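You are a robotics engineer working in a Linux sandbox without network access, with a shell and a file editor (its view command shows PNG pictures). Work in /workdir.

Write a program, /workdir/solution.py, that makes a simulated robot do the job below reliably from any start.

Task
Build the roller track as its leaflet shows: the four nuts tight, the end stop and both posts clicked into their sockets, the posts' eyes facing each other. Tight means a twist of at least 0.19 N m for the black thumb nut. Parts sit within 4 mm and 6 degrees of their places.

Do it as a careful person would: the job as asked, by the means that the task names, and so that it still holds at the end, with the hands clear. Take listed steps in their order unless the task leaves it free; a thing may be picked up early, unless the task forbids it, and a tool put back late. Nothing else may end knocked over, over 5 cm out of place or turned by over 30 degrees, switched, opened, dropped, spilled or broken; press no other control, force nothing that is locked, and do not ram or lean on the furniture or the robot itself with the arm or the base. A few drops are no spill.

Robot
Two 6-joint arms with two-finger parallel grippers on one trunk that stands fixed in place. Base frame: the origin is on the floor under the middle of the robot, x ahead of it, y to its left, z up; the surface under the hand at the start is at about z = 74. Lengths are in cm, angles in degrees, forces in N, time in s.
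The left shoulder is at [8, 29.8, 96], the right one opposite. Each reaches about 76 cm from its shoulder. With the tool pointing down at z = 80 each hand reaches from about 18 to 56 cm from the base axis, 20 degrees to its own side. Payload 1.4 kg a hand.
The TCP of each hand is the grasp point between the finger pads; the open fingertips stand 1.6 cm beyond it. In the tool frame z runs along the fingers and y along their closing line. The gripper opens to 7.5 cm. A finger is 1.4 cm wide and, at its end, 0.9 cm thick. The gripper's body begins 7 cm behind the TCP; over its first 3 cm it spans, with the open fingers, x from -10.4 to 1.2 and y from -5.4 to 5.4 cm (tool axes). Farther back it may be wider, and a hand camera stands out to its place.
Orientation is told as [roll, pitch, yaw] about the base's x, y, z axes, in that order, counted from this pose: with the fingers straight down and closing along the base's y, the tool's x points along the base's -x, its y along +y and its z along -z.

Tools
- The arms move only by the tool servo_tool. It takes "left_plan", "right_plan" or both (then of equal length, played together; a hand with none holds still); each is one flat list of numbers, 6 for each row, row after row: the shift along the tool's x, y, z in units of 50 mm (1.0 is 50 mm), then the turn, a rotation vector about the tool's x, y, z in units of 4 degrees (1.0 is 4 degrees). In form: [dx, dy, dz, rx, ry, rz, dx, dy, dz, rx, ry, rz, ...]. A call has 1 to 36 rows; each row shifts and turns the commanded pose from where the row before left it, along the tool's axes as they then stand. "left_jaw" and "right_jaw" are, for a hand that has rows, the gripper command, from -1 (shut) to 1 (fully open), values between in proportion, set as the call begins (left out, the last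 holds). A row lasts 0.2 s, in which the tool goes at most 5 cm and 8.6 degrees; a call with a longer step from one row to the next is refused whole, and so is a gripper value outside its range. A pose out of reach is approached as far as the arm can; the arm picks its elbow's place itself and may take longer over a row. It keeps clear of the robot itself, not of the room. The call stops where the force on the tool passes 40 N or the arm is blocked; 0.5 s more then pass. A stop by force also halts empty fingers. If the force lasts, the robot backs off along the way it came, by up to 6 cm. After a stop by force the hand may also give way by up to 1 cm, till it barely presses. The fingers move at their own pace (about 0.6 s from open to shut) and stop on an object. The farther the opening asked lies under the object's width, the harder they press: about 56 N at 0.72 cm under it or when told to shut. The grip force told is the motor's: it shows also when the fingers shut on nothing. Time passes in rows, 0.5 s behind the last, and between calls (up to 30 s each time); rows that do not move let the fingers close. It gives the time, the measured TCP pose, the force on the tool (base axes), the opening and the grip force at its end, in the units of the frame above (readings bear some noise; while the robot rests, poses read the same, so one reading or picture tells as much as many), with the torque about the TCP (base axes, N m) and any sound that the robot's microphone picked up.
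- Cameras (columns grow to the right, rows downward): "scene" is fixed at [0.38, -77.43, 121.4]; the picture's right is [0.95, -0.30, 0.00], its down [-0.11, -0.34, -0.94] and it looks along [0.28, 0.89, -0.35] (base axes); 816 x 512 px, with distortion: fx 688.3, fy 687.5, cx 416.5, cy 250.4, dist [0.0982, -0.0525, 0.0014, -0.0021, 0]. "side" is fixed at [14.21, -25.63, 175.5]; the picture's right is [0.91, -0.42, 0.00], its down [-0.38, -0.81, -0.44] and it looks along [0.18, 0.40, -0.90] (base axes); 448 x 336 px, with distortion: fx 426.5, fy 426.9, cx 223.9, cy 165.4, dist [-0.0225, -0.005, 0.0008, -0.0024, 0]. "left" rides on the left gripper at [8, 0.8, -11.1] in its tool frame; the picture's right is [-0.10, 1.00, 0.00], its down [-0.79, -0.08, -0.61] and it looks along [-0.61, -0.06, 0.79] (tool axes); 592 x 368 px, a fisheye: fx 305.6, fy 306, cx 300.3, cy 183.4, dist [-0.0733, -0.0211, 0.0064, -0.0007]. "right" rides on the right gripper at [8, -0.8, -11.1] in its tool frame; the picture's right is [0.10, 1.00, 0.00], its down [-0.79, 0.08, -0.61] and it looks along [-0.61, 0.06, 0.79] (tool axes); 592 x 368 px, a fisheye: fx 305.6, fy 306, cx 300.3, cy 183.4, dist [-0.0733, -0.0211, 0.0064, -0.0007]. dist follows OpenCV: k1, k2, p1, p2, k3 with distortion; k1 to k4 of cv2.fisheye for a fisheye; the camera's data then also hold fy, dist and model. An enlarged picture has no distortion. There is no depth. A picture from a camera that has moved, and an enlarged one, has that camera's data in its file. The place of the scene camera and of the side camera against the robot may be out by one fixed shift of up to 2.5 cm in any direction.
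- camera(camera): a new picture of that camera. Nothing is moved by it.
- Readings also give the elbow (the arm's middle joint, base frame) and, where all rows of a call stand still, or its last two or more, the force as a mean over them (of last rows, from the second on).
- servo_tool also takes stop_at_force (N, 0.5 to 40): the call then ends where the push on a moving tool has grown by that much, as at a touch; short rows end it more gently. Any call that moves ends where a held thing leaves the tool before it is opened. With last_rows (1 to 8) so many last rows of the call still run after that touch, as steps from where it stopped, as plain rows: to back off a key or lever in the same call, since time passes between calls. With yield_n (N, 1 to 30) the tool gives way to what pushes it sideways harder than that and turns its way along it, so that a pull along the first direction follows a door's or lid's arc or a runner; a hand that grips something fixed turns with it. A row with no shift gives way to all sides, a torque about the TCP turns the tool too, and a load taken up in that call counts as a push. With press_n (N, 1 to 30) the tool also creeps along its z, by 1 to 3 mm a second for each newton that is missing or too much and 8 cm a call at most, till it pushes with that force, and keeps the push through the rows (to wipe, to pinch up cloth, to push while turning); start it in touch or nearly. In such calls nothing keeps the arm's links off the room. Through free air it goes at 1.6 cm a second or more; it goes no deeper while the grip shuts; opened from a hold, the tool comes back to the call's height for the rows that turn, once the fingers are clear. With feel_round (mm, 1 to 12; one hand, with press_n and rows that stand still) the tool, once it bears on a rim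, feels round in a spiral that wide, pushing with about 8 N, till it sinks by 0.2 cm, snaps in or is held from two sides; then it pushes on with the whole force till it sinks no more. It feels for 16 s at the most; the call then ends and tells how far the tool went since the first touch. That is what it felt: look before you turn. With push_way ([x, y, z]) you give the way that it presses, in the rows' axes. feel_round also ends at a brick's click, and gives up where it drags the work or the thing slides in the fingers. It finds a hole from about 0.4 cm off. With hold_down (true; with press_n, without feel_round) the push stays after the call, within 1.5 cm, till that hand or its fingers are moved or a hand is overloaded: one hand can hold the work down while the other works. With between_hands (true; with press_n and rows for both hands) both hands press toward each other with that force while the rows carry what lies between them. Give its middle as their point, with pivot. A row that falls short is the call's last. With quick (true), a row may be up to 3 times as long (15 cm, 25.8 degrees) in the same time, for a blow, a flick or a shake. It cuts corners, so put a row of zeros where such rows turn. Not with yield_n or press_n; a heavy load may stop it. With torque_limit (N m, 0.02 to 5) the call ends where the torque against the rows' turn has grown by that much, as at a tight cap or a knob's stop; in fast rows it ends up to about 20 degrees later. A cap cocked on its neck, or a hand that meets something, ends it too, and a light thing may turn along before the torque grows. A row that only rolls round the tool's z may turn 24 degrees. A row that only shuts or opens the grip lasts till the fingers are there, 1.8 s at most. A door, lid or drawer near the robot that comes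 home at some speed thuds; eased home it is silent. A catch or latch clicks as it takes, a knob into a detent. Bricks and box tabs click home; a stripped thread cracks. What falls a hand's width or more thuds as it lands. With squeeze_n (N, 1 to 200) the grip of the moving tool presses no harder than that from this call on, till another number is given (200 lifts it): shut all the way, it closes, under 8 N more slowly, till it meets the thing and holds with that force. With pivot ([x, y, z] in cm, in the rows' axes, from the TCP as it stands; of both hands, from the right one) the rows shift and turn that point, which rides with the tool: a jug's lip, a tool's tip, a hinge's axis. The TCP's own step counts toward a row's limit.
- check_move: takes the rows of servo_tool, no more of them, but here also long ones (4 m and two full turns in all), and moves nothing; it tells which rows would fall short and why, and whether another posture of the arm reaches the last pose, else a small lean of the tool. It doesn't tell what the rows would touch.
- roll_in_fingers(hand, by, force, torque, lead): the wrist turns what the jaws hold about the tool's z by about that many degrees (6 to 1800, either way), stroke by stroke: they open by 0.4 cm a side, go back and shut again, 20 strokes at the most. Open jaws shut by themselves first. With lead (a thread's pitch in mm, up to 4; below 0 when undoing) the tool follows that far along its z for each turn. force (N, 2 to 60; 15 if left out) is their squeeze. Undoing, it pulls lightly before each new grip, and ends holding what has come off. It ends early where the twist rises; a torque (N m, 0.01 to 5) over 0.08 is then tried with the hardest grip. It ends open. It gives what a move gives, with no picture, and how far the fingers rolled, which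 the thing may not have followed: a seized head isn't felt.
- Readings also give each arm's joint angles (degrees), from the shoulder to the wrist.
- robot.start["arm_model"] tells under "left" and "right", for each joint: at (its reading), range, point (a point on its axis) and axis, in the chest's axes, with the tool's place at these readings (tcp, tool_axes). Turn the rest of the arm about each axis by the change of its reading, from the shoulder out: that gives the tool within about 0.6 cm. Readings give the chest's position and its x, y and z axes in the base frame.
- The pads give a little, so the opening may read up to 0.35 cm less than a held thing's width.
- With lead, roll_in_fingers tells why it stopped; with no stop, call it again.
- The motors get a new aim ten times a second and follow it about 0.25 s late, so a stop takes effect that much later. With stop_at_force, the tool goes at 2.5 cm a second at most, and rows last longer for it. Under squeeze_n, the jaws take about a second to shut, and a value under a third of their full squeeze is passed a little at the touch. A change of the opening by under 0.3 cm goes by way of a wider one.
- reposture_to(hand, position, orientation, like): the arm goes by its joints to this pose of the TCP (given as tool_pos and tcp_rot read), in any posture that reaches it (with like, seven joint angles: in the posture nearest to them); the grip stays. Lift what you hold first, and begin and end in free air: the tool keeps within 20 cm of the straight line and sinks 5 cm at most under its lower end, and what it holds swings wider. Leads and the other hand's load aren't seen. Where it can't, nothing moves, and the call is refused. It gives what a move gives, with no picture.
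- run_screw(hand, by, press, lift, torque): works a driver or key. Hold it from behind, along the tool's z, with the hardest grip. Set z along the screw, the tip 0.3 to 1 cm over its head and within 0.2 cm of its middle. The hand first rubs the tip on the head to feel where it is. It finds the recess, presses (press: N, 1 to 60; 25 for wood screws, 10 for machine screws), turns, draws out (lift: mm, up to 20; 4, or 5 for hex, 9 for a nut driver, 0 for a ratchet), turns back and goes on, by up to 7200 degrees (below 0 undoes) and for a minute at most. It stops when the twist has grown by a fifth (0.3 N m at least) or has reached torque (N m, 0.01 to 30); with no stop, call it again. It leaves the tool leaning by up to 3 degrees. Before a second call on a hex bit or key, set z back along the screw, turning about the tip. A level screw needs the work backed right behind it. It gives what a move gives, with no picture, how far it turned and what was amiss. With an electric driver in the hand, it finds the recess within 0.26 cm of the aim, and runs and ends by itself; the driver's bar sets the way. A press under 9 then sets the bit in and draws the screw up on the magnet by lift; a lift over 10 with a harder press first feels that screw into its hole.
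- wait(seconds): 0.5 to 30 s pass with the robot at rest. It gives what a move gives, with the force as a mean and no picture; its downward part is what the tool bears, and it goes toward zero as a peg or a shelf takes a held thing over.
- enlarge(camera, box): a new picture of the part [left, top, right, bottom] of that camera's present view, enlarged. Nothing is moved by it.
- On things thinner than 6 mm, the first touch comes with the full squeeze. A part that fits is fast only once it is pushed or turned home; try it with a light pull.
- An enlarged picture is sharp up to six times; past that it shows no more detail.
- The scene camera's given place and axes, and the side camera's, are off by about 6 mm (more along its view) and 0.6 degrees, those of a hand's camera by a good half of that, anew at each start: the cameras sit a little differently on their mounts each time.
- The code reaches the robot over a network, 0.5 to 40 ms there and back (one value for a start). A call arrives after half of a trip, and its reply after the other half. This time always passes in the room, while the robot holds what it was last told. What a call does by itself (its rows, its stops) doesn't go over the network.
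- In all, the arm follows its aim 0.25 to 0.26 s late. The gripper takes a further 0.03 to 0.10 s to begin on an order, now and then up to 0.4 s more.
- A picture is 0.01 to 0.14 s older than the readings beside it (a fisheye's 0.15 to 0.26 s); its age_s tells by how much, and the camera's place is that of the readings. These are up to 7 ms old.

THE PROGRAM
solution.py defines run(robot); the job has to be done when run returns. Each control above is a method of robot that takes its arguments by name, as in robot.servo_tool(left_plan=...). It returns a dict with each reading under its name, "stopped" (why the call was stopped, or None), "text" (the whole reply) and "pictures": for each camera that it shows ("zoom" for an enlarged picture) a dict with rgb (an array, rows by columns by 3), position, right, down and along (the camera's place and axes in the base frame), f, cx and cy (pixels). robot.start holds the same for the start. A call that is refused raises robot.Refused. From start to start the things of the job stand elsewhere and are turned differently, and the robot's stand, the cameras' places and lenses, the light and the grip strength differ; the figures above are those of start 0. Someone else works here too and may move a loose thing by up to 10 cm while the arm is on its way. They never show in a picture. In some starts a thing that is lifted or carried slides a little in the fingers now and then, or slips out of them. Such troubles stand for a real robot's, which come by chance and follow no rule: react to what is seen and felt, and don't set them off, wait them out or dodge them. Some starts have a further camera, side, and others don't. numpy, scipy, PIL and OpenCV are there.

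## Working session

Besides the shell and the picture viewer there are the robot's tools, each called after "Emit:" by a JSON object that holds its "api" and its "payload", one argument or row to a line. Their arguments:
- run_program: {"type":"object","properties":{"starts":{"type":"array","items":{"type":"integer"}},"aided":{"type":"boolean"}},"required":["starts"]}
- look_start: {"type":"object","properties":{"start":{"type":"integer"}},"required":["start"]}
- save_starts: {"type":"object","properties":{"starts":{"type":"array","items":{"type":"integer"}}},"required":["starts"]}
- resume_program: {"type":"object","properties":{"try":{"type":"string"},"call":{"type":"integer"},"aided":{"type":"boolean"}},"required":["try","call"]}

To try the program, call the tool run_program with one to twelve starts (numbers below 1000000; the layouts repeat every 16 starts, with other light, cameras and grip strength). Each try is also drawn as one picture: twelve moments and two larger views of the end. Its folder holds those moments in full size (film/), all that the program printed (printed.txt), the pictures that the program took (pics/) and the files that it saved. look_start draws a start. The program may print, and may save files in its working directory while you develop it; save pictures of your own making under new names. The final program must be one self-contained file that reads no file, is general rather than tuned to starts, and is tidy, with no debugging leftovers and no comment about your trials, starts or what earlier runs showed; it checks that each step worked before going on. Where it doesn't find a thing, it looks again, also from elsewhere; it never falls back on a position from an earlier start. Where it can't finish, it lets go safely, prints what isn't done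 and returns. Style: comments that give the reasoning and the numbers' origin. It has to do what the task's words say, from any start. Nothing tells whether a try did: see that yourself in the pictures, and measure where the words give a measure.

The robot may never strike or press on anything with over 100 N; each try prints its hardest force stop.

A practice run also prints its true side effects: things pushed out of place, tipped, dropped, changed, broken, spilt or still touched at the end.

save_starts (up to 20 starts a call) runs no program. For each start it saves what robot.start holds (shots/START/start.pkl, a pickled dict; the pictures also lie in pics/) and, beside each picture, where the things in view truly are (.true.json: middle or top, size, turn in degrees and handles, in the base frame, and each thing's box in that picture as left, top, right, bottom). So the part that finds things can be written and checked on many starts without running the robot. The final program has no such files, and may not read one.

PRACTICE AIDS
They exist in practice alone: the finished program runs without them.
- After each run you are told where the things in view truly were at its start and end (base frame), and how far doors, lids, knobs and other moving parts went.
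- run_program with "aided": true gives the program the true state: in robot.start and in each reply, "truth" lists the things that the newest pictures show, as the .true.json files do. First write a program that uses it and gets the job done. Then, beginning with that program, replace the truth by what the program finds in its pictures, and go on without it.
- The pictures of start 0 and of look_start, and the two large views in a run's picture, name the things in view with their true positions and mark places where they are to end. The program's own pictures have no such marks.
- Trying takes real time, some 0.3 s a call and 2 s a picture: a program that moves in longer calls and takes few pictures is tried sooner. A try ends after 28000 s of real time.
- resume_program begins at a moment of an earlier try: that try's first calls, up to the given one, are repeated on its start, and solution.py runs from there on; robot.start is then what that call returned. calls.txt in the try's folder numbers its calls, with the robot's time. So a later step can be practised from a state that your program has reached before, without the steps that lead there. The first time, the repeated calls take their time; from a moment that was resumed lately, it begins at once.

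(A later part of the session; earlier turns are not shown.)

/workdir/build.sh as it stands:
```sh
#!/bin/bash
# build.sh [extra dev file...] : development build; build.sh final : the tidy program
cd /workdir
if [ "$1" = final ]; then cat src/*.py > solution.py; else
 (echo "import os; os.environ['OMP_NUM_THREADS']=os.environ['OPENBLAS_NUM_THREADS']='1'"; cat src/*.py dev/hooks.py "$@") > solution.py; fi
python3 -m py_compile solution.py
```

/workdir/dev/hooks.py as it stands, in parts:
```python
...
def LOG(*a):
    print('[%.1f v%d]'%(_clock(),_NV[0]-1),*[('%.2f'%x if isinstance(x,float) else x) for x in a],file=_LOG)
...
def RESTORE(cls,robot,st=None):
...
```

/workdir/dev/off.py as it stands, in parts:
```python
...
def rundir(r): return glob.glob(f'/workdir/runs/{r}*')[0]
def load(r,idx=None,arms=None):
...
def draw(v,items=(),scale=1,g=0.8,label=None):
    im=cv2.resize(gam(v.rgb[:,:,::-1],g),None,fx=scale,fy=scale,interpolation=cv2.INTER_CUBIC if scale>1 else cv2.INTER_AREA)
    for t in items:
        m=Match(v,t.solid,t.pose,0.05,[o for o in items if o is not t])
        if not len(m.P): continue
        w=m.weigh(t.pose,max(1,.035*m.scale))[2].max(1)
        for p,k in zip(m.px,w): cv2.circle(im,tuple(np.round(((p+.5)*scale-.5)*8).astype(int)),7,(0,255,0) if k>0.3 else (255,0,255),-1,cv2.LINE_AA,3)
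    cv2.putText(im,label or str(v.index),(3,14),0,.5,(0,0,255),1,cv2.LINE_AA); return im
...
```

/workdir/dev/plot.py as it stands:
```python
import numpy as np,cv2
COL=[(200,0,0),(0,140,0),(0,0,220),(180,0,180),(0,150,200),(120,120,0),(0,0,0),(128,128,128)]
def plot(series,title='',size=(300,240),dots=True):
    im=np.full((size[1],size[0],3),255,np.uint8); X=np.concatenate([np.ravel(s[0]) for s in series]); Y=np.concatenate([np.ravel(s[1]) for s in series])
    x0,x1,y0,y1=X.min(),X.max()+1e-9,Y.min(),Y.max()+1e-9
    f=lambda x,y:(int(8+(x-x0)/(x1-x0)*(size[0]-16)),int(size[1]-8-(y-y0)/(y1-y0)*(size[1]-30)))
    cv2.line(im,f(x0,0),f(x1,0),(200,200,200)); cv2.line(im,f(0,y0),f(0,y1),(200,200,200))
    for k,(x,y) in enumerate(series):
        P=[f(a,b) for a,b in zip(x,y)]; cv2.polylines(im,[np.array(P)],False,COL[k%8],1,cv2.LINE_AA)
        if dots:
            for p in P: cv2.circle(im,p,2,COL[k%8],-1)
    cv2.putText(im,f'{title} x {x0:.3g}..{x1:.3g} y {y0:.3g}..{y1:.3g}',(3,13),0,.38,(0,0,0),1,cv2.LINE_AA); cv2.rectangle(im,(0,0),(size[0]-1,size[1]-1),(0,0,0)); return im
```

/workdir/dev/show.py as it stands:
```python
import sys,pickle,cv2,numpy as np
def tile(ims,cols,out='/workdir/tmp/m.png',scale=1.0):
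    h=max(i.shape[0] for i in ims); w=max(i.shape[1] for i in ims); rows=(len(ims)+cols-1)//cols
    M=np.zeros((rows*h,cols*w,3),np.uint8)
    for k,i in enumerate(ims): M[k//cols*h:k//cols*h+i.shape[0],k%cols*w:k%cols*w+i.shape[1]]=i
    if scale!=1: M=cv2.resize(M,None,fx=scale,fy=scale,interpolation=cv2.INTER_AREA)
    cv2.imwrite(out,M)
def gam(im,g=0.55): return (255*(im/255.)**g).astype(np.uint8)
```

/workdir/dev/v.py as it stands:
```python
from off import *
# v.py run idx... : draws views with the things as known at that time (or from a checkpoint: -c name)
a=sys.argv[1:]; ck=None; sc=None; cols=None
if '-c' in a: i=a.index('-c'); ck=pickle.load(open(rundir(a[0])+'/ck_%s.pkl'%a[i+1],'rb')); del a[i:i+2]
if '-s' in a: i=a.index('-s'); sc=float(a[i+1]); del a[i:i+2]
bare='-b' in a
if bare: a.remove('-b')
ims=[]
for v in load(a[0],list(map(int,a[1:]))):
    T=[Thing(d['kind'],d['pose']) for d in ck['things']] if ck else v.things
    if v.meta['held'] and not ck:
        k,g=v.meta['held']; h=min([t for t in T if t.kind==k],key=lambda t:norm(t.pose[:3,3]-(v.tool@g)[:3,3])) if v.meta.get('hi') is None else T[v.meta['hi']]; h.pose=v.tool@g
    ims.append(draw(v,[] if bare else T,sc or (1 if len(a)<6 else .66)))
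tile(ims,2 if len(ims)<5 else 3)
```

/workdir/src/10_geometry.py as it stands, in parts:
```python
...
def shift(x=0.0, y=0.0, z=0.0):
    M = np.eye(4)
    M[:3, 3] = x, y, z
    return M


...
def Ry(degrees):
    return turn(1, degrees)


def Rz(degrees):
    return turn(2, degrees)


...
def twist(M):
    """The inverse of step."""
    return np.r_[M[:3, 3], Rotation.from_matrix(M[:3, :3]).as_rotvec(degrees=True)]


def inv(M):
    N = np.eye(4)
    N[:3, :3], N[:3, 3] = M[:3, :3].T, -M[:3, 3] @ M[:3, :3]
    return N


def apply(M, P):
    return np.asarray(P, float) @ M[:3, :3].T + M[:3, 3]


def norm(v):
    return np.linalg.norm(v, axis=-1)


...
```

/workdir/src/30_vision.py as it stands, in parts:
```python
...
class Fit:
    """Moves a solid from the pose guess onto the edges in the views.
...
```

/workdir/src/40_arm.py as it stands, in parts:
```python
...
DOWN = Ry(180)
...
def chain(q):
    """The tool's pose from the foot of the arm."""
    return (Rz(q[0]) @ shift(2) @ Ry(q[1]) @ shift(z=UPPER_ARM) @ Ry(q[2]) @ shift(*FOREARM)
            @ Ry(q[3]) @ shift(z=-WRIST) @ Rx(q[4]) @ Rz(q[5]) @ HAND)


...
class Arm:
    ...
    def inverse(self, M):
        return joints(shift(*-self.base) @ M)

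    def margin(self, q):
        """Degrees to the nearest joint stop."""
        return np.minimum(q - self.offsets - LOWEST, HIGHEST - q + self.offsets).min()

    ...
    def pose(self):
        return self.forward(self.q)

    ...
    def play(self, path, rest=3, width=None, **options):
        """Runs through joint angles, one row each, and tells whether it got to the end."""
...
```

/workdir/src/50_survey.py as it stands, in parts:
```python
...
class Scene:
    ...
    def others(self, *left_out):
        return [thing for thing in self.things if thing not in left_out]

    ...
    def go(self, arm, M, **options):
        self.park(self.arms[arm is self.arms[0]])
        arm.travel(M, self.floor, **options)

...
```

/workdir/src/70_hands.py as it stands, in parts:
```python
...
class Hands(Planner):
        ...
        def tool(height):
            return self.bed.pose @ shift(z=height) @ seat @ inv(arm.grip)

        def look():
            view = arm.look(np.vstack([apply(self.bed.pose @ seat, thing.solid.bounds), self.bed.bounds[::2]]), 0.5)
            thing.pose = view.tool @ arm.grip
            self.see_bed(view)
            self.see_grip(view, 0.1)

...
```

```bash
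cd /workdir; ls runs/011_start16; grep -n -i "stop" runs/011_start16/calls.txt | cut -c1-400 | head; sed -n 70,76p runs/011_start16/calls.txt | cut -c1-300; sed -n '/CHECK survey/,$p' runs/011_start27/log.txt | grep -v " off \| bed \[" | cut -c1-160 | head -70
```

```text
calls.txt
ck_plate0.pkl
ck_plate1.pkl
ck_roller0.pkl
ck_roller1.pkl
ck_survey.pkl
film
film.png
log.txt
pics
printed.txt
solution.py
views
70 162.9 s enlarge
71 169.9 s servo_tool
72 169.9 s enlarge
73 171.8 s servo_tool
74 173.1 s servo_tool
75 174.5 s servo_tool
76 175.8 s servo_tool
[107.9 v17] CHECK survey cpu 42
[107.9 v17] PLAN plate 0.29 [0. 0. 0. 0. 0. 0.] [  0.     0.     3.9    9.42  -0.   179.75] 0.65
[113.6 v18] refit plate [-0.4   0.11  0.1   0.8   0.25 -0.1 ] 0.82 389
[115.4 v19] refit plate [-0.15 -0.02  0.02 -0.32  0.28 -0.03] 0.74 432
[124.3 v19] down [ 0.04  0.01 -0.22 -0.33 -0.27  0.01] [1.4, -0.3, 0.7]
[126.6 v19] shut 0.55 33.20 [-0.08  0.14 -0.2  -0.63 -0.36  0.01]
[128.5 v20] grip [-0.03  0.01  0.2  -0.07 -0.07 -0.1 ] 0.71 278 sd [0.01 0.01 0.03 0.16 0.39 0.09]
[131.9 v20] hover [-0.35  0.02  0.19  0.31 -0.12  0.01]
[131.9 v21] grip [-0.01 -0.   -0.02  0.12 -0.33  0.03] 0.73 258 sd [0.01 0.01 0.04 0.16 0.51 0.1 ]
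[137.8 v22] grip [ 0.01  0.01  0.01 -0.17  0.43 -0.19] 0.73 260 sd [0.01 0.01 0.03 0.16 0.41 0.1 ]
[139.3 v23] grip [ 0.    0.01 -0.    0.01  0.08 -0.04] 0.74 256 sd [0.01 0.01 0.04 0.16 0.44 0.1 ]
[141.3 v23] in 0.14 [-0.01  0.09  4.31  0.08  0.04 -0.29] [-1.3, 0.5, 6.7]
[144.1 v23] down 0.30 [-0.23 -0.17  0.11 -0.71  0.44 -0.12] [0.2, -0.5, 3.4]
[144.1 v24] grip [ 0.02 -0.02  0.01  0.23 -1.33 -0.07] 0.76 221 sd [0.01 0.01 0.04 0.25 0.47 0.13]
[144.1 v24] seen 0.21 [-0.19 -0.09  0.2  -0.57  1.82  0.02]
[149.4 v25] refit plate [ 0.02 -0.02 -0.04  0.08  0.24 -0.09] 0.83 263
[149.4 v25] CHECK plate0 cpu 44
[149.4 v25] PLAN plate 1.51 [  0.   0.   0. -10.   0.   0.] [  1.8  -0.    3.9   0.   -0.  180. ] 0.31
[153.1 v26] refit plate [-0.39 -0.04  0.06 -0.43  0.28 -0.1 ] 0.80 363
[161.6 v27] refit plate [-0.13  0.   -0.01  0.19  0.14 -0.07] 0.78 400
[165.1 v27] down [-0.07 -0.04  0.19  0.09 -0.06  0.07] [-3.5, 1.9, 0.8]
[167.4 v27] shut 0.55 34.50 [-0.17  0.08  0.07 -0.01  0.08  0.41]
[169.4 v28] grip [ 0.13  0.01 -0.1   0.29 -1.49 -0.17] 0.72 260 sd [0.02 0.01 0.03 0.14 0.55 0.1 ]
[173.4 v28] hover [ 0.02 -0.21  0.08  0.06 -0.21  0.05]
[173.4 v29] grip [ 0.   -0.   -0.03 -0.12 -0.23  0.04] 0.72 228 sd [0.02 0.01 0.04 0.17 0.71 0.12]
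[179.2 v30] grip [ 0.01  0.    0.01 -0.07  0.38  0.07] 0.73 220 sd [0.02 0.01 0.04 0.19 0.6  0.12]
[179.2 v31] grip [-0.   -0.   -0.01  0.03 -0.11 -0.02] 0.76 221 sd [0.01 0.01 0.04 0.18 0.51 0.12]
[181.4 v31] in 0.12 [-0.07 -0.09  4.18 -0.   -0.17 -0.04] [1.0, -0.4, 0.6]
[184.1 v31] down 0.29 [-0.24 -0.15 -0.05 -0.3   0.13 -0.05] [-0.4, 1.1, 3.7]
[184.1 v32] grip [ 0.02 -0.02  0.    1.49 -0.45 -0.04] 0.78 180 sd [0.02 0.02 0.05 0.24 0.87 0.16]
[184.1 v32] seen 0.16 [-0.13  0.1   0.07  1.21  0.47  0.01]
[189.0 v33] refit plate [ 0.02  0.01 -0.04  0.08  0.13  0.04] 0.83 245
[189.0 v33] CHECK plate1 cpu 45
[189.0 v33] PLAN roller 3.72 [0. 0. 0. 0. 0. 0.] [ -0.    1.    0.7  -0.   -0.  -90. ] 4.94
[199.0 v34] refit roller [ 0.47  0.18  0.56 -0.39 -0.01  0.79] 0.41 247
[204.8 v35] refit roller [ 0.07 -0.    0.06 -0.35 -0.01 -0.9 ] 0.52 308
[213.4 v35] down [ 0.08 -0.16 -0.17  0.83  0.02 -0.02] [-0.9, -2.0, 1.0]
[215.4 v35] shut 1.84 33.30 [ 0.06 -0.1  -0.1   0.83 -0.08 -0.02]
[217.3 v36] grip [-0.13  0.02  0.15  0.07 -2.98  0.21] 0.52 209 sd [0.02 0.05 0.04 3.88 0.27 0.12]
[221.5 v36] hover [ 0.03  0.15  0.47  0.03 -0.35 -0.18]
[221.5 v37] grip [-0.03 -0.01  0.01  0.04  0.23 -0.24] 0.43 101 sd [0.06 0.12 0.11 8.05 0.74 0.51]
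[227.2 v38] grip [ 0.04  0.01 -0.02 -0.01 -0.08  0.04] 0.43 100 sd [0.06 0.13 0.11 8.25 0.75 0.5 ]
[228.6 v39] grip [ 0.01  0.01 -0.02 -0.02  0.07  0.07] 0.45 100 sd [0.06 0.13 0.11 8.19 0.73 0.5 ]
[230.7 v39] in 0.40 [0.38 0.1  1.78 0.14 0.09 0.12] [-0.9, 0.1, 0.3]
[232.4 v39] down 0.14 [0.11 0.08 0.33 0.33 0.09 0.1 ] [-0.6, -0.1, 4.1]
[232.4 v40] grip [-0.08 -0.03 -0.02  0.05  0.48 -0.02] 0.51 61 sd [0.11 0.13 0.17 8.65 1.05 0.58]
[232.4 v40] seen 0.19 [ 0.11  0.15  0.5   0.87  0.09 -0.06]
[237.2 v41] refit roller [ 0.1  -0.18 -0.1   0.28 -0.01  0.15] 0.78 221
[237.2 v41] CHECK roller0 cpu 51
[237.2 v41] PLAN roller 5.22 [0. 0. 0. 0. 0. 0.] [ -0.     1.     0.7   -4.71  -4.71 -89.91] 4.10
[245.6 v42] refit roller [ 0.47 -0.    0.7  -1.03 -0.03 -0.4 ] 0.73 264
[254.1 v43] refit roller [-0.09  0.03 -0.02 -0.41 -0.01 -0.3 ] 0.70 300
[256.1 v43] down [ 0.29  0.12  0.12 -0.1   0.32 -0.23] [-0.1, -1.8, -1.0]
[258.0 v43] shut 1.85 33.20 [ 0.22  0.01  0.09  0.11 -0.08 -0.12]
[259.9 v44] grip [ 0.1   0.01 -0.25  0.07 -2.37 -0.28] 0.51 234 sd [0.02 0.04 0.04 3.29 0.23 0.36]
[264.1 v44] hover [-0.   -0.19  0.11  0.1  -0.1  -0.17]
[264.1 v45] grip [ 0.01  0.01 -0.01 -0.   -0.    0.  ] 0.36 84 sd [0.1  0.07 0.16 8.61 0.89 0.68]
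[273.9 v46] grip [-0.02 -0.01  0.01  0.   -0.   -0.14] 0.40 84 sd [0.09 0.07 0.14 8.7  0.89 0.66]
[282.1 v47] grip [-0.04  0.01 -0.07  0.01 -0.57  0.01] 0.42 82 sd [0.11 0.07 0.17 8.66 0.98 0.66]
[284.4 v47] in 0.09 [ 0.07 -0.05  1.52 -0.37 -0.3   0.17] [-0.8, 1.4, 5.7]
[286.1 v47] down 0.12 [0.06 0.11 0.59 0.33 0.21 0.05] [-0.2, 0.2, 26.3]
[286.1 v48] grip [ 0.07 -0.01  0.06  0.04 -0.24  0.18] 0.36 58 sd [0.11 0.07 0.19 9.07 1.69 0.84]
[286.1 v48] seen 0.05 [ 0.04  0.04  0.83 -0.32  0.38  0.04]
[291.4 v49] refit roller [ 0.04  0.03  0.48 -0.09  0.01  0.84] 0.39 232
[291.4 v49] CHECK roller1 cpu 56
```

```bash
cd /workdir/dev; python3 v.py 011_start16 23 24 31 32
```

```text
(no output)
```

View /workdir/tmp/m.png

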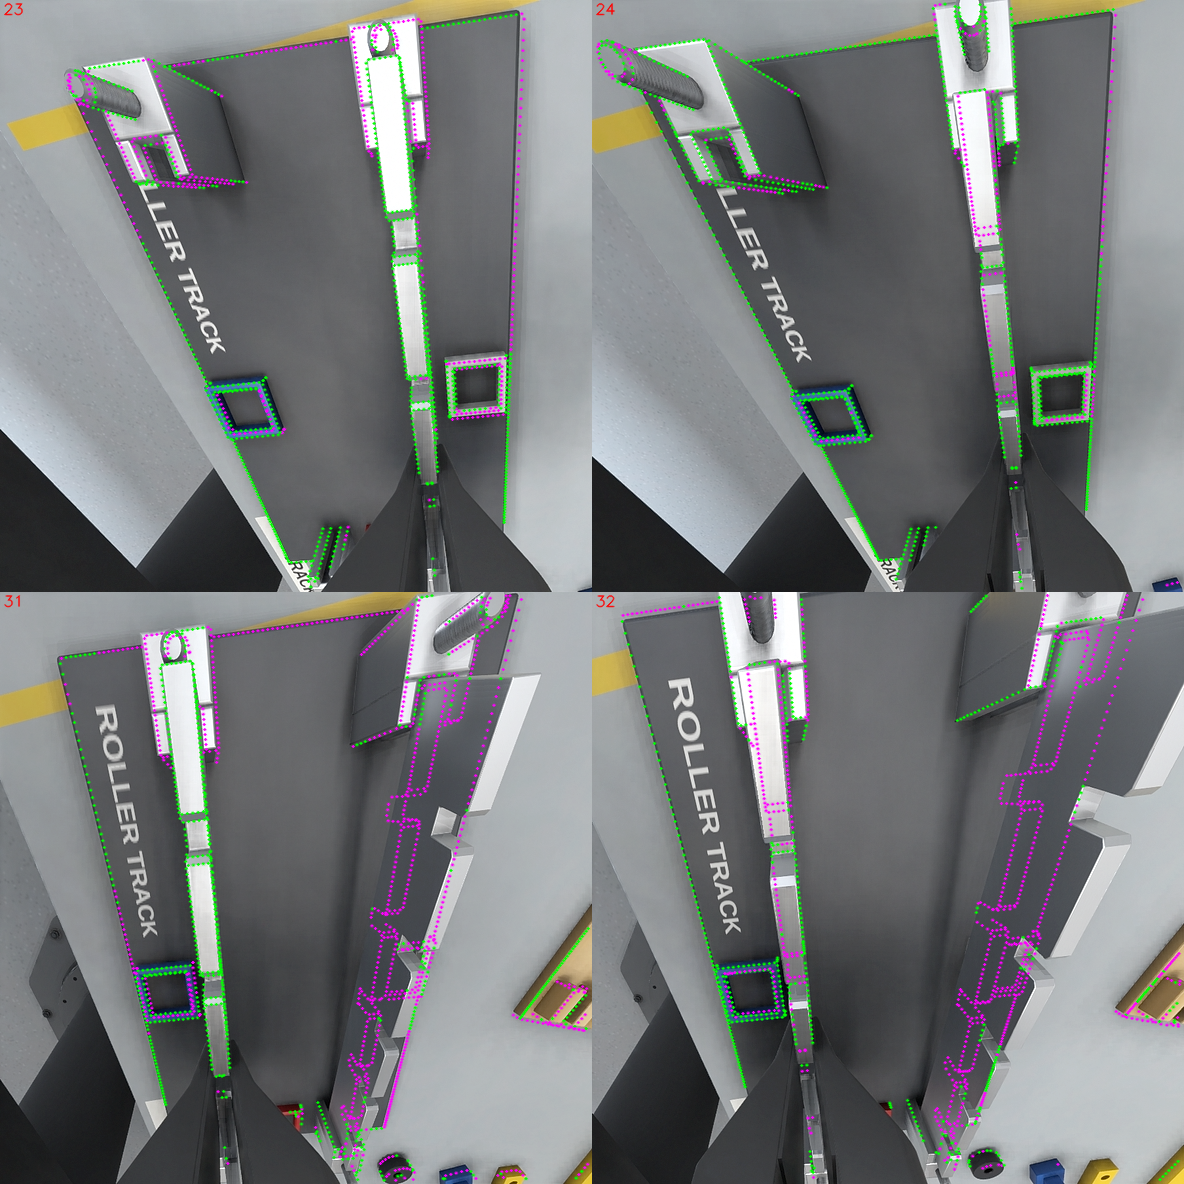

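```bash
cd /workdir/dev; cat > d14.py <<'E'
from off import *
def both(v,pitch=(0,)):
    T=v.things; h=T[v.meta['hi']]; bed=T[0]; g=v.meta['held'][1]
    best=None
    for p in pitch:
        h.pose=v.tool@Ry(p)@g
        f=Fit(h.solid,[v],h.pose,(.3,.05,.3,.2,4,.4),(.5,.25,.1,.06),[t for t in T if t is not h],v.tool)
        if best is None or f.score>best.score: best=f
    h.pose=best.pose
    b=Fit(bed.solid,[v],bed.pose,(.3,.3,.3,.5,.5,.6),(.4,.2,.1,.06),T[1:]); bed.pose=b.pose
    return h,bed,best,b
if __name__=='__main__':
  ims=[]
  for run,idx in (('011_start16',(22,23,24,25,30,31,32)),('011_start27',(23,24,31,32))):
    for v in load(run,idx):
        if not v.meta['held']: continue
        h,bed,f,b=both(v,(0,) if v.index not in(24,32) else (-12,-8,-4,0,4,8,12))
        N=inv(bed.pose)@h.pose; ends=apply(N,[[9.9,0,0],[-9.9,0,0]]); ends=ends[np.argsort(norm(apply(bed.pose,ends)-v.pose[:3,3]))]
        print(run,v.index,'near',ends[0],'far',ends[1],'%.2f %.2f'%(f.score,b.score),'sd bed',np.sqrt(np.diag(np.linalg.inv(b.information))),'grip',twist(inv(v.tool)@h.pose@DOWN)[3:])
        if run=='011_start16' and v.index in(31,32): ims.append(draw(v,[h,bed],1.3))
  tile(ims,2)
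E
python3 d14.py
```

```text
011_start16 22 near [-9.94  3.59  5.87] far [9.86 3.7  5.83] 0.77 0.76 sd bed [0.   0.01 0.01 0.07 0.05 0.03] grip [ 0.34 -0.08 -0.19]
011_start16 23 near [-9.96  3.75  5.98] far [9.84 3.64 5.91] 0.81 0.77 sd bed [0.   0.01 0.01 0.07 0.06 0.03] grip [ 0.05 -0.15 -0.11]
011_start16 24 near [-10.05   3.44   5.22] far [9.51 3.58 2.12] 0.74 0.74 sd bed [0.   0.01 0.01 0.06 0.05 0.04] grip [ 1.57  8.3  -0.25]
011_start16 30 near [-9.82 -3.58  5.83] far [ 9.98 -3.63  5.81] 0.85 0.67 sd bed [0.   0.01 0.01 0.07 0.06 0.04] grip [ 1.37  0.15 -0.11]
011_start16 31 near [-9.98 -3.5   5.92] far [ 9.82 -3.43  5.96] 0.83 0.67 sd bed [0.   0.01 0.01 0.08 0.06 0.04] grip [ 1.29 -0.05 -0.16]
011_start16 32 near [-10.24  -3.7    5.57] far [ 9.07 -3.64  1.18] 0.79 0.59 sd bed [0.01 0.01 0.01 0.08 0.08 0.04] grip [ 1.62 12.38 -0.29]
011_start27 23 near [-10.07   3.55   5.99] far [9.73 3.52 5.99] 0.75 0.78 sd bed [0.   0.01 0.01 0.07 0.05 0.03] grip [  9.22   0.13 179.52]
011_start27 24 near [-9.83  3.65  0.88] far [9.96 3.62 1.56] 0.79 0.68 sd bed [0.   0.01 0.01 0.05 0.04 0.03] grip [  7.24   0.09 179.56]
011_start27 31 near [-10.04  -3.58   6.03] far [ 9.76 -3.64  5.94] 0.75 0.77 sd bed [0.   0.01 0.01 0.07 0.06 0.04] grip [ -2.07  -0.19 179.93]
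011_start27 32 near [-9.92 -3.6   1.05] far [ 9.88 -3.63  1.06] 0.81 0.77 sd bed [0.   0.01 0.01 0.06 0.04 0.03] grip [ -2.29  -0.2  179.94]
```

View /workdir/tmp/m.png

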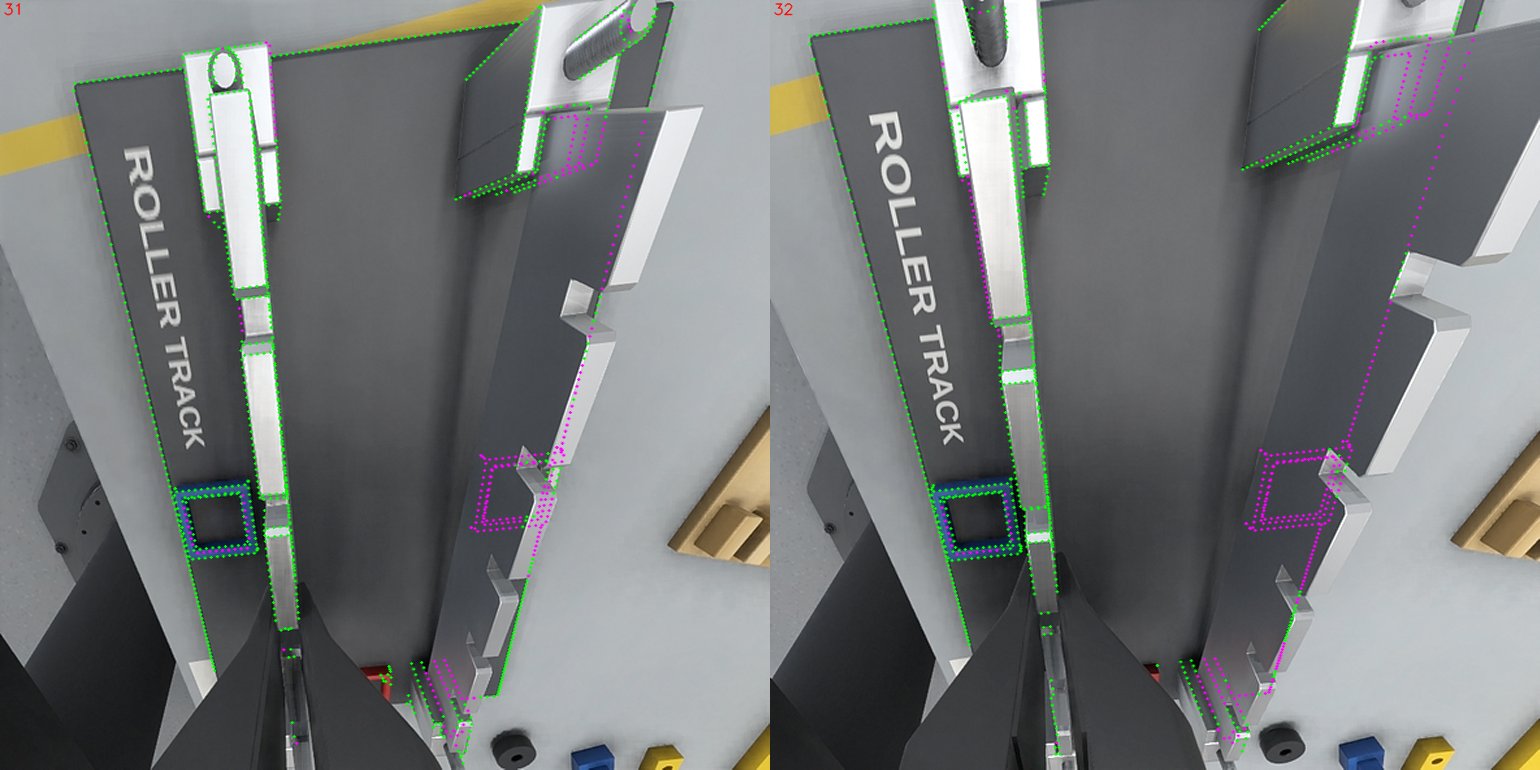

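```bash
cd /workdir/dev; python3 v.py 011_start27 34 35 36 39 43 48
```

```text
(no output)
```

View /workdir/tmp/m.png

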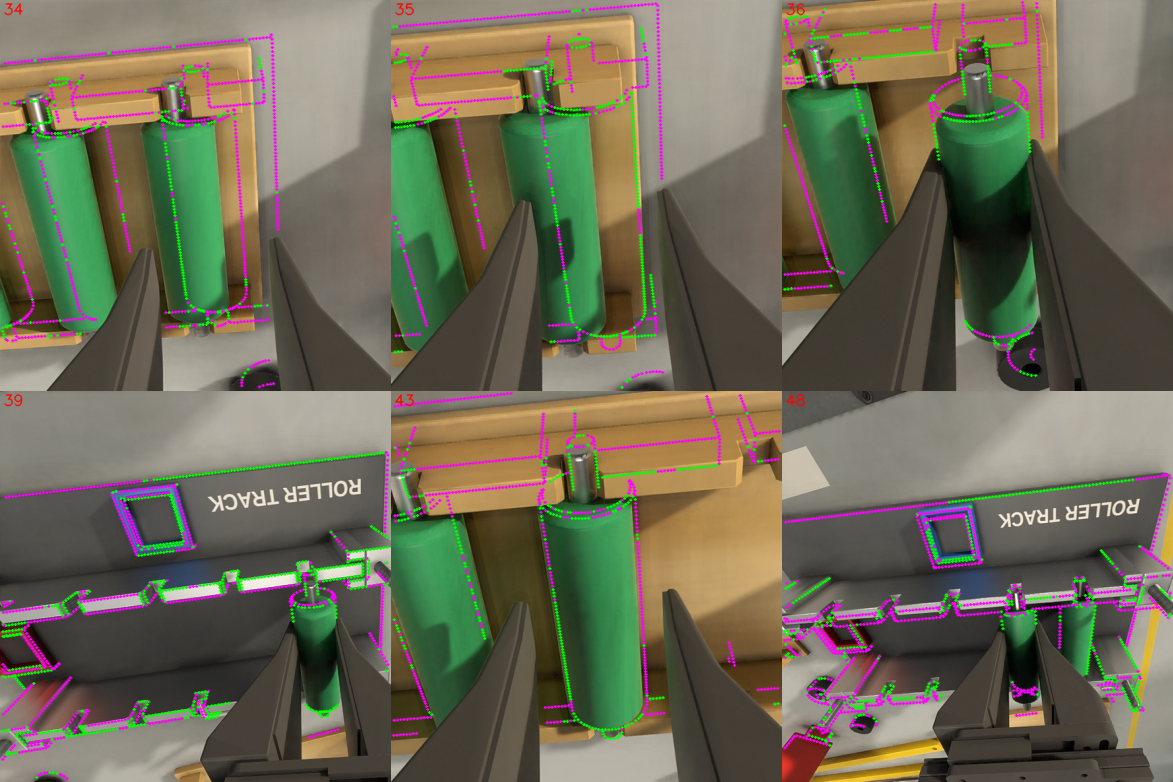

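```bash
cd /workdir; cat > dev/ck.sh <<'E'
#!/bin/bash
# ck.sh run : checkpoints with their call numbers; makes them the current ones for RESTORE
python3 - "$1" <<'P'
import sys,glob,pickle,shutil,os
d=glob.glob('/workdir/runs/'+sys.argv[1]+'*')[0]; calls=[l.split() for l in open(d+'/calls.txt') if l[0].isdigit()]; s=d.split('start')[-1].split('_')[0]; o=[]
for f in glob.glob('/workdir/tmp/ck/%s_*.pkl'%s): os.remove(f)
for f in glob.glob(d+'/ck_*.pkl'):
    t=pickle.load(open(f,'rb'))['clock']; shutil.copy(f,'/workdir/tmp/ck/%s_%.2f.pkl'%(s,t))
    c=[c for c in calls if abs(float(c[1])-t)<0.06]; o.append((t,os.path.basename(f)[3:-4],c[-1][0] if c else '?'))
print(os.path.basename(d),' '.join('%s:%s'%x[1:] for x in sorted(o)))
P
E
chmod +x dev/ck.sh; dev/ck.sh 011_start27; head -3 runs/011_start27/calls.txt
cat > dev/e4.py <<'E'
def run(robot):
    try:
        job=RESTORE(Hands,robot); arm=job.arms[0]; rng=np.random.default_rng(1)
        M=job.bed.pose@shift(0,3.6,9.5)@Rz(180)@DOWN
        if arm.margin(arm.inverse(M))<5: M=M@Rz(180)
        job.go(arm,M,width=7.5); q0=arm.goal; rec=[]
        for i in range(44):
            q=q0+rng.uniform(-1,1,6)*[.4,.5,.6,.8,.8,.8]
            if i>=30: q=arm.goal+rng.uniform(-1,1,6)*[.1,.15,.2,.2,.2,.2]
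            arm.play([q],3)
            v=arm.look(job.bed.bounds,.5); f=Fit(job.bed.solid,[v],job.bed.pose,(.5,.5,.5,1,1,1),(.6,.3,.15,.08),job.others(job.bed))
            if i==0: job.bed.pose=f.pose
            rec.append((q,arm.q,arm.inverse(job.bed.pose@inv(f.pose)@v.tool),f.score,arm.slack,twist(inv(v.tool)@job.bed.pose@inv(f.pose)@v.tool)))
        _pk.dump(rec,open('rec.pkl','wb'))
    except Exception: LOG(_tb.format_exc())
E
./build.sh dev/e4.py
```

```text
011_start27 survey:39 plate0:67 plate1:95 roller0:125 roller1:162
1 3.6 s servo_tool
2 6.1 s servo_tool
3 6.1 s enlarge
```

Emit:
{"api": "resume_program", "payload": {
  "try": "011_start27",
  "call": 39
}}

```text
start 27: the program ran to its end; ended at 178 s after 89 calls; force stops 0; side effects: none; picture: runs/012_start27/film.png
truly, at the start (base frame, cm): track bed middle [37.7, 10.5, 77.9], turned -97.0 degrees; notched side plate middle [52.9, 11.8, 77.1], turned -89.0 degrees; guide rail middle [57.8, -12.6, 74.6], turned -84.0 degrees; notched side plate middle [58.1, 11.9, 77.1], turned -89.0 degrees; guide rail middle [63.7, -16.7, 74.6], turned -88.0 degrees; track roller middle [34.0, -9.2, 76.0], turned -94.0 degrees; track roller middle [33.7, -12.8, 76.0], turned -94.0 degrees; track roller middle [33.5, -16.4, 76.0], turned -94.0 degrees; track roller middle [33.2, -20.0, 76.0], turned -94.0 degrees; track roller middle [33.0, -23.6, 76.0], turned -94.0 degrees; black thumb nut middle [42.9, -8.0, 74.7], turned 29.0 degrees; black thumb nut middle [30.2, -29.2, 74.7], turned 10.0 degrees; black thumb nut middle [43.1, -24.3, 74.7], turned -7.0 degrees; black thumb nut middle [49.7, -8.3, 74.7], turned -119.0 degrees; light sender middle [39.3, -30.2, 78.2],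 turned -88.0 degrees; reflector post middle [63.3, 15.0, 78.2], turned -144.0 degrees
truly, at the end (base frame, cm): track bed middle [37.7, 10.5, 77.9], turned -97.0 degrees; notched side plate middle [52.9, 11.8, 77.1], turned -89.0 degrees; guide rail middle [57.8, -12.6, 74.6], turned -84.0 degrees; notched side plate middle [58.1, 11.9, 77.1], turned -89.0 degrees; guide rail middle [63.7, -16.7, 74.6], turned -88.0 degrees; track roller middle [34.0, -9.2, 76.0], turned -94.0 degrees; track roller middle [33.7, -12.8, 76.0], turned -94.0 degrees; track roller middle [33.5, -16.4, 76.0], turned -94.0 degrees; track roller middle [33.2, -20.0, 76.0], turned -94.0 degrees; track roller middle [33.0, -23.6, 76.0], turned -94.0 degrees; black thumb nut middle [42.9, -8.0, 74.7], turned 29.0 degrees; black thumb nut middle [30.2, -29.2, 74.7], turned 10.0 degrees; black thumb nut middle [43.1, -24.3, 74.7], turned -7.0 degrees; black thumb nut middle [49.7, -8.3, 74.7], turned -119.0 degrees; light sender middle [39.3, -30.2, 78.2], turned -88.0 degrees; reflector post middle [63.3, 15.0, 78.2], turned -144.0 degrees
```

```bash
cd /workdir/dev; cat ../runs/012*/log.txt | head; cat > d15.py <<'E'
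from off import *
from plot import *
rec=pickle.load(open(rundir(sys.argv[1])+'/rec.pkl','rb'))
C,R,T=(np.array([r[i] for r in rec]) for i in range(3)); X=np.array([r[5] for r in rec])
print('score',np.mean([r[3] for r in rec]))
print('read-cmd sd',(R-C).std(0),'mean',(R-C).mean(0)); print('true-read sd',(T-R).std(0),'tool frame sd',X.std(0))
dR=np.diff(R,axis=0); E=(T-R)[1:]
for j in range(6):
    best=None
    for b in (0.01,.03,.06,.1,.15,.2,.3,.4):
        s=0; h=[]
        for d in dR[:,j]: s=np.clip(s-d,-b,b); h.append(s)
        h=np.array(h); A=np.c_[h,np.ones(len(h))]; k=np.linalg.lstsq(A,E[:,j],rcond=None)[0]; r=(E[:,j]-A@k).std()
        if best is None or r<best[0]: best=(r,b,k[0])
    s=np.sign(np.diff(C[:,j])); e=(R-C)[1:,j]
    print('j%d'%(j+1),'backlash fit resid %.3f width %.2f gain %.2f'%best,'| corr with read-cmd %.2f'%np.corrcoef(E[:,j],e)[0,1],'| under-run %.2f resid %.2f'%(-(e-e.mean())@s/len(s),(e-s*((e-e.mean())@s/len(s))).std()))
print(np.corrcoef(E.T).round(1))
print((T-R)[26:].round(2))
E
python3 d15.py 012
```

```text
[0.0 v-1] restored /workdir/tmp/ck/27_107.90.pkl 108.00
score 0.7268183310523484
read-cmd sd [0.11 0.19 0.3  0.21 0.13 0.17] mean [-0.03 -0.02  0.04  0.06  0.    0.1 ]
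true-read sd [0.13 0.07 0.07 0.07 0.08 0.05] tool frame sd [0.08 0.05 0.04 0.08 0.08 0.15]
j1 backlash fit resid 0.037 width 0.15 gain 1.05 | corr with read-cmd 0.21 | under-run 0.01 resid 0.11
j2 backlash fit resid 0.046 width 0.03 gain 1.73 | corr with read-cmd 0.35 | under-run 0.07 resid 0.17
j3 backlash fit resid 0.065 width 0.40 gain 0.05 | corr with read-cmd -0.02 | under-run -0.10 resid 0.29
j4 backlash fit resid 0.057 width 0.01 gain 4.39 | corr with read-cmd -0.27 | under-run 0.01 resid 0.20
j5 backlash fit resid 0.038 width 0.06 gain 1.36 | corr with read-cmd 0.04 | under-run 0.01 resid 0.11
j6 backlash fit resid 0.029 width 0.03 gain 1.64 | corr with read-cmd 0.30 | under-run 0.05 resid 0.16
[[ 1.   0.  -0.  -0.3 -0.2  0.1]
 [ 0.   1.  -0.4  0.2  0.1 -0.2]
 [-0.  -0.4  1.  -0.6 -0.2  0.3]
 [-0.3  0.2 -0.6  1.   0.3 -0.4]
 [-0.2  0.1 -0.2  0.3  1.  -0.1]
 [ 0.1 -0.2  0.3 -0.4 -0.1  1. ]]
[[ 0.19  0.35 -0.4   0.27  0.   -0.18]
 [-0.03  0.13 -0.36  0.33 -0.07 -0.25]
 [ 0.18  0.13 -0.29  0.21 -0.07 -0.07]
 [ 0.1   0.28 -0.31  0.22 -0.07 -0.11]
 [ 0.05  0.17 -0.23  0.13 -0.08 -0.1 ]
 [ 0.15  0.17 -0.25  0.2  -0.05 -0.21]
 [ 0.14  0.18 -0.37  0.26  0.03 -0.15]
 [ 0.08  0.21 -0.44  0.33  0.1  -0.08]
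 [ 0.04  0.24 -0.41  0.24 -0.05 -0.11]
 [ 0.12  0.25 -0.31  0.17 -0.07 -0.13]
 [ 0.11  0.17 -0.26  0.16  0.07 -0.13]
 [ 0.19  0.19 -0.29  0.12  0.07 -0.15]
 [ 0.03  0.21 -0.38  0.21 -0.04 -0.22]
 [ 0.    0.23 -0.47  0.28  0.14 -0.11]
 [-0.02  0.22 -0.28  0.22  0.06 -0.18]
 [-0.03  0.26 -0.33  0.3  -0.05 -0.07]
 [-0.06  0.27 -0.35  0.26  0.05 -0.14]
 [ 0.15  0.26 -0.34  0.26  0.03 -0.25]]
```

```bash
cd /workdir/dev; cat > d16.py <<'E'
from off import *
rec=pickle.load(open(rundir(sys.argv[1])+'/rec.pkl','rb'))
C,R,T=(np.array([r[i] for r in rec]) for i in range(3)); S=np.array([r[4] for r in rec])
for nm,A in (('read-cmd',C),('read-aim',C+S)):
    X=np.array([twist(inv(chain(c))@chain(r)) for c,r in zip(A,R)])
    print(nm,'big',X[1:30].std(0),'small',X[30:].std(0),'lag1 corr',np.array([np.corrcoef(X[1:-1,k],X[2:,k])[0,1] for k in range(6)]))
print(C[0].round(), (R-C)[28:].round(2).T, np.diff(C,axis=0)[27:].round(2).T,sep='\n')
E
python3 d16.py 012
```

```text
read-cmd big [0.08 0.14 0.12 0.21 0.12 0.16] small [0.07 0.12 0.06 0.17 0.11 0.08] lag1 corr [0.47 0.52 0.02 0.37 0.09 0.13]
read-aim big [0.13 0.22 0.2  0.51 0.4  0.52] small [0.09 0.17 0.11 0.43 0.27 0.35] lag1 corr [-0.16  0.1  -0.24 -0.14 -0.29  0.06]
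[-24.  31.   6. -37.  -0. 107.]
[[ 0.1   0.04 -0.01 -0.07 -0.02 -0.08 -0.13 -0.17 -0.13 -0.18 -0.05 -0.06 -0.13 -0.03  0.05 -0.1 ]
 [-0.39 -0.32 -0.2  -0.13 -0.31 -0.04 -0.13 -0.03  0.04  0.09  0.05  0.03  0.09  0.2   0.15  0.25]
 [ 0.4   0.57  0.39  0.33  0.63  0.1   0.04  0.   -0.07 -0.36 -0.18 -0.2   0.04 -0.12 -0.06 -0.18]
 [ 0.36  0.21  0.18  0.18 -0.01 -0.05 -0.1  -0.   -0.05  0.13  0.05  0.11 -0.01  0.05  0.06  0.07]
 [-0.17 -0.06  0.23  0.15  0.08  0.06  0.17  0.16  0.11  0.13  0.12 -0.08  0.03 -0.05 -0.09 -0.05]
 [ 0.23  0.27  0.15  0.23  0.14  0.2   0.34  0.12  0.33  0.23  0.1   0.13  0.19  0.26  0.2   0.29]]
[[-0.34  0.14  0.1  -0.07 -0.08 -0.07  0.09 -0.04 -0.06 -0.07  0.03  0.03  0.09 -0.09 -0.05 -0.06]
 [ 0.29 -0.48 -0.07 -0.08  0.14  0.    0.09 -0.12 -0.03 -0.03  0.03  0.13 -0.01 -0.13  0.02 -0.08]
 [ 0.28 -0.89  0.14  0.02  0.02 -0.14  0.07  0.1  -0.01 -0.06 -0.19 -0.06  0.13 -0.12  0.12 -0.  ]
 [ 0.08  0.21  0.04 -0.04  0.11  0.09  0.14  0.06  0.15  0.15  0.12  0.1  -0.18 -0.14 -0.09  0.01]
 [ 0.39  0.53  0.12  0.12  0.01 -0.09  0.18  0.04 -0.07 -0.03  0.11 -0.17 -0.05  0.19 -0.09 -0.01]
 [-0.9  -0.15  0.05  0.04  0.04 -0.15 -0.19 -0.19 -0.19 -0.17  0.17 -0.13  0.02 -0.2   0.13  0.02]]
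```

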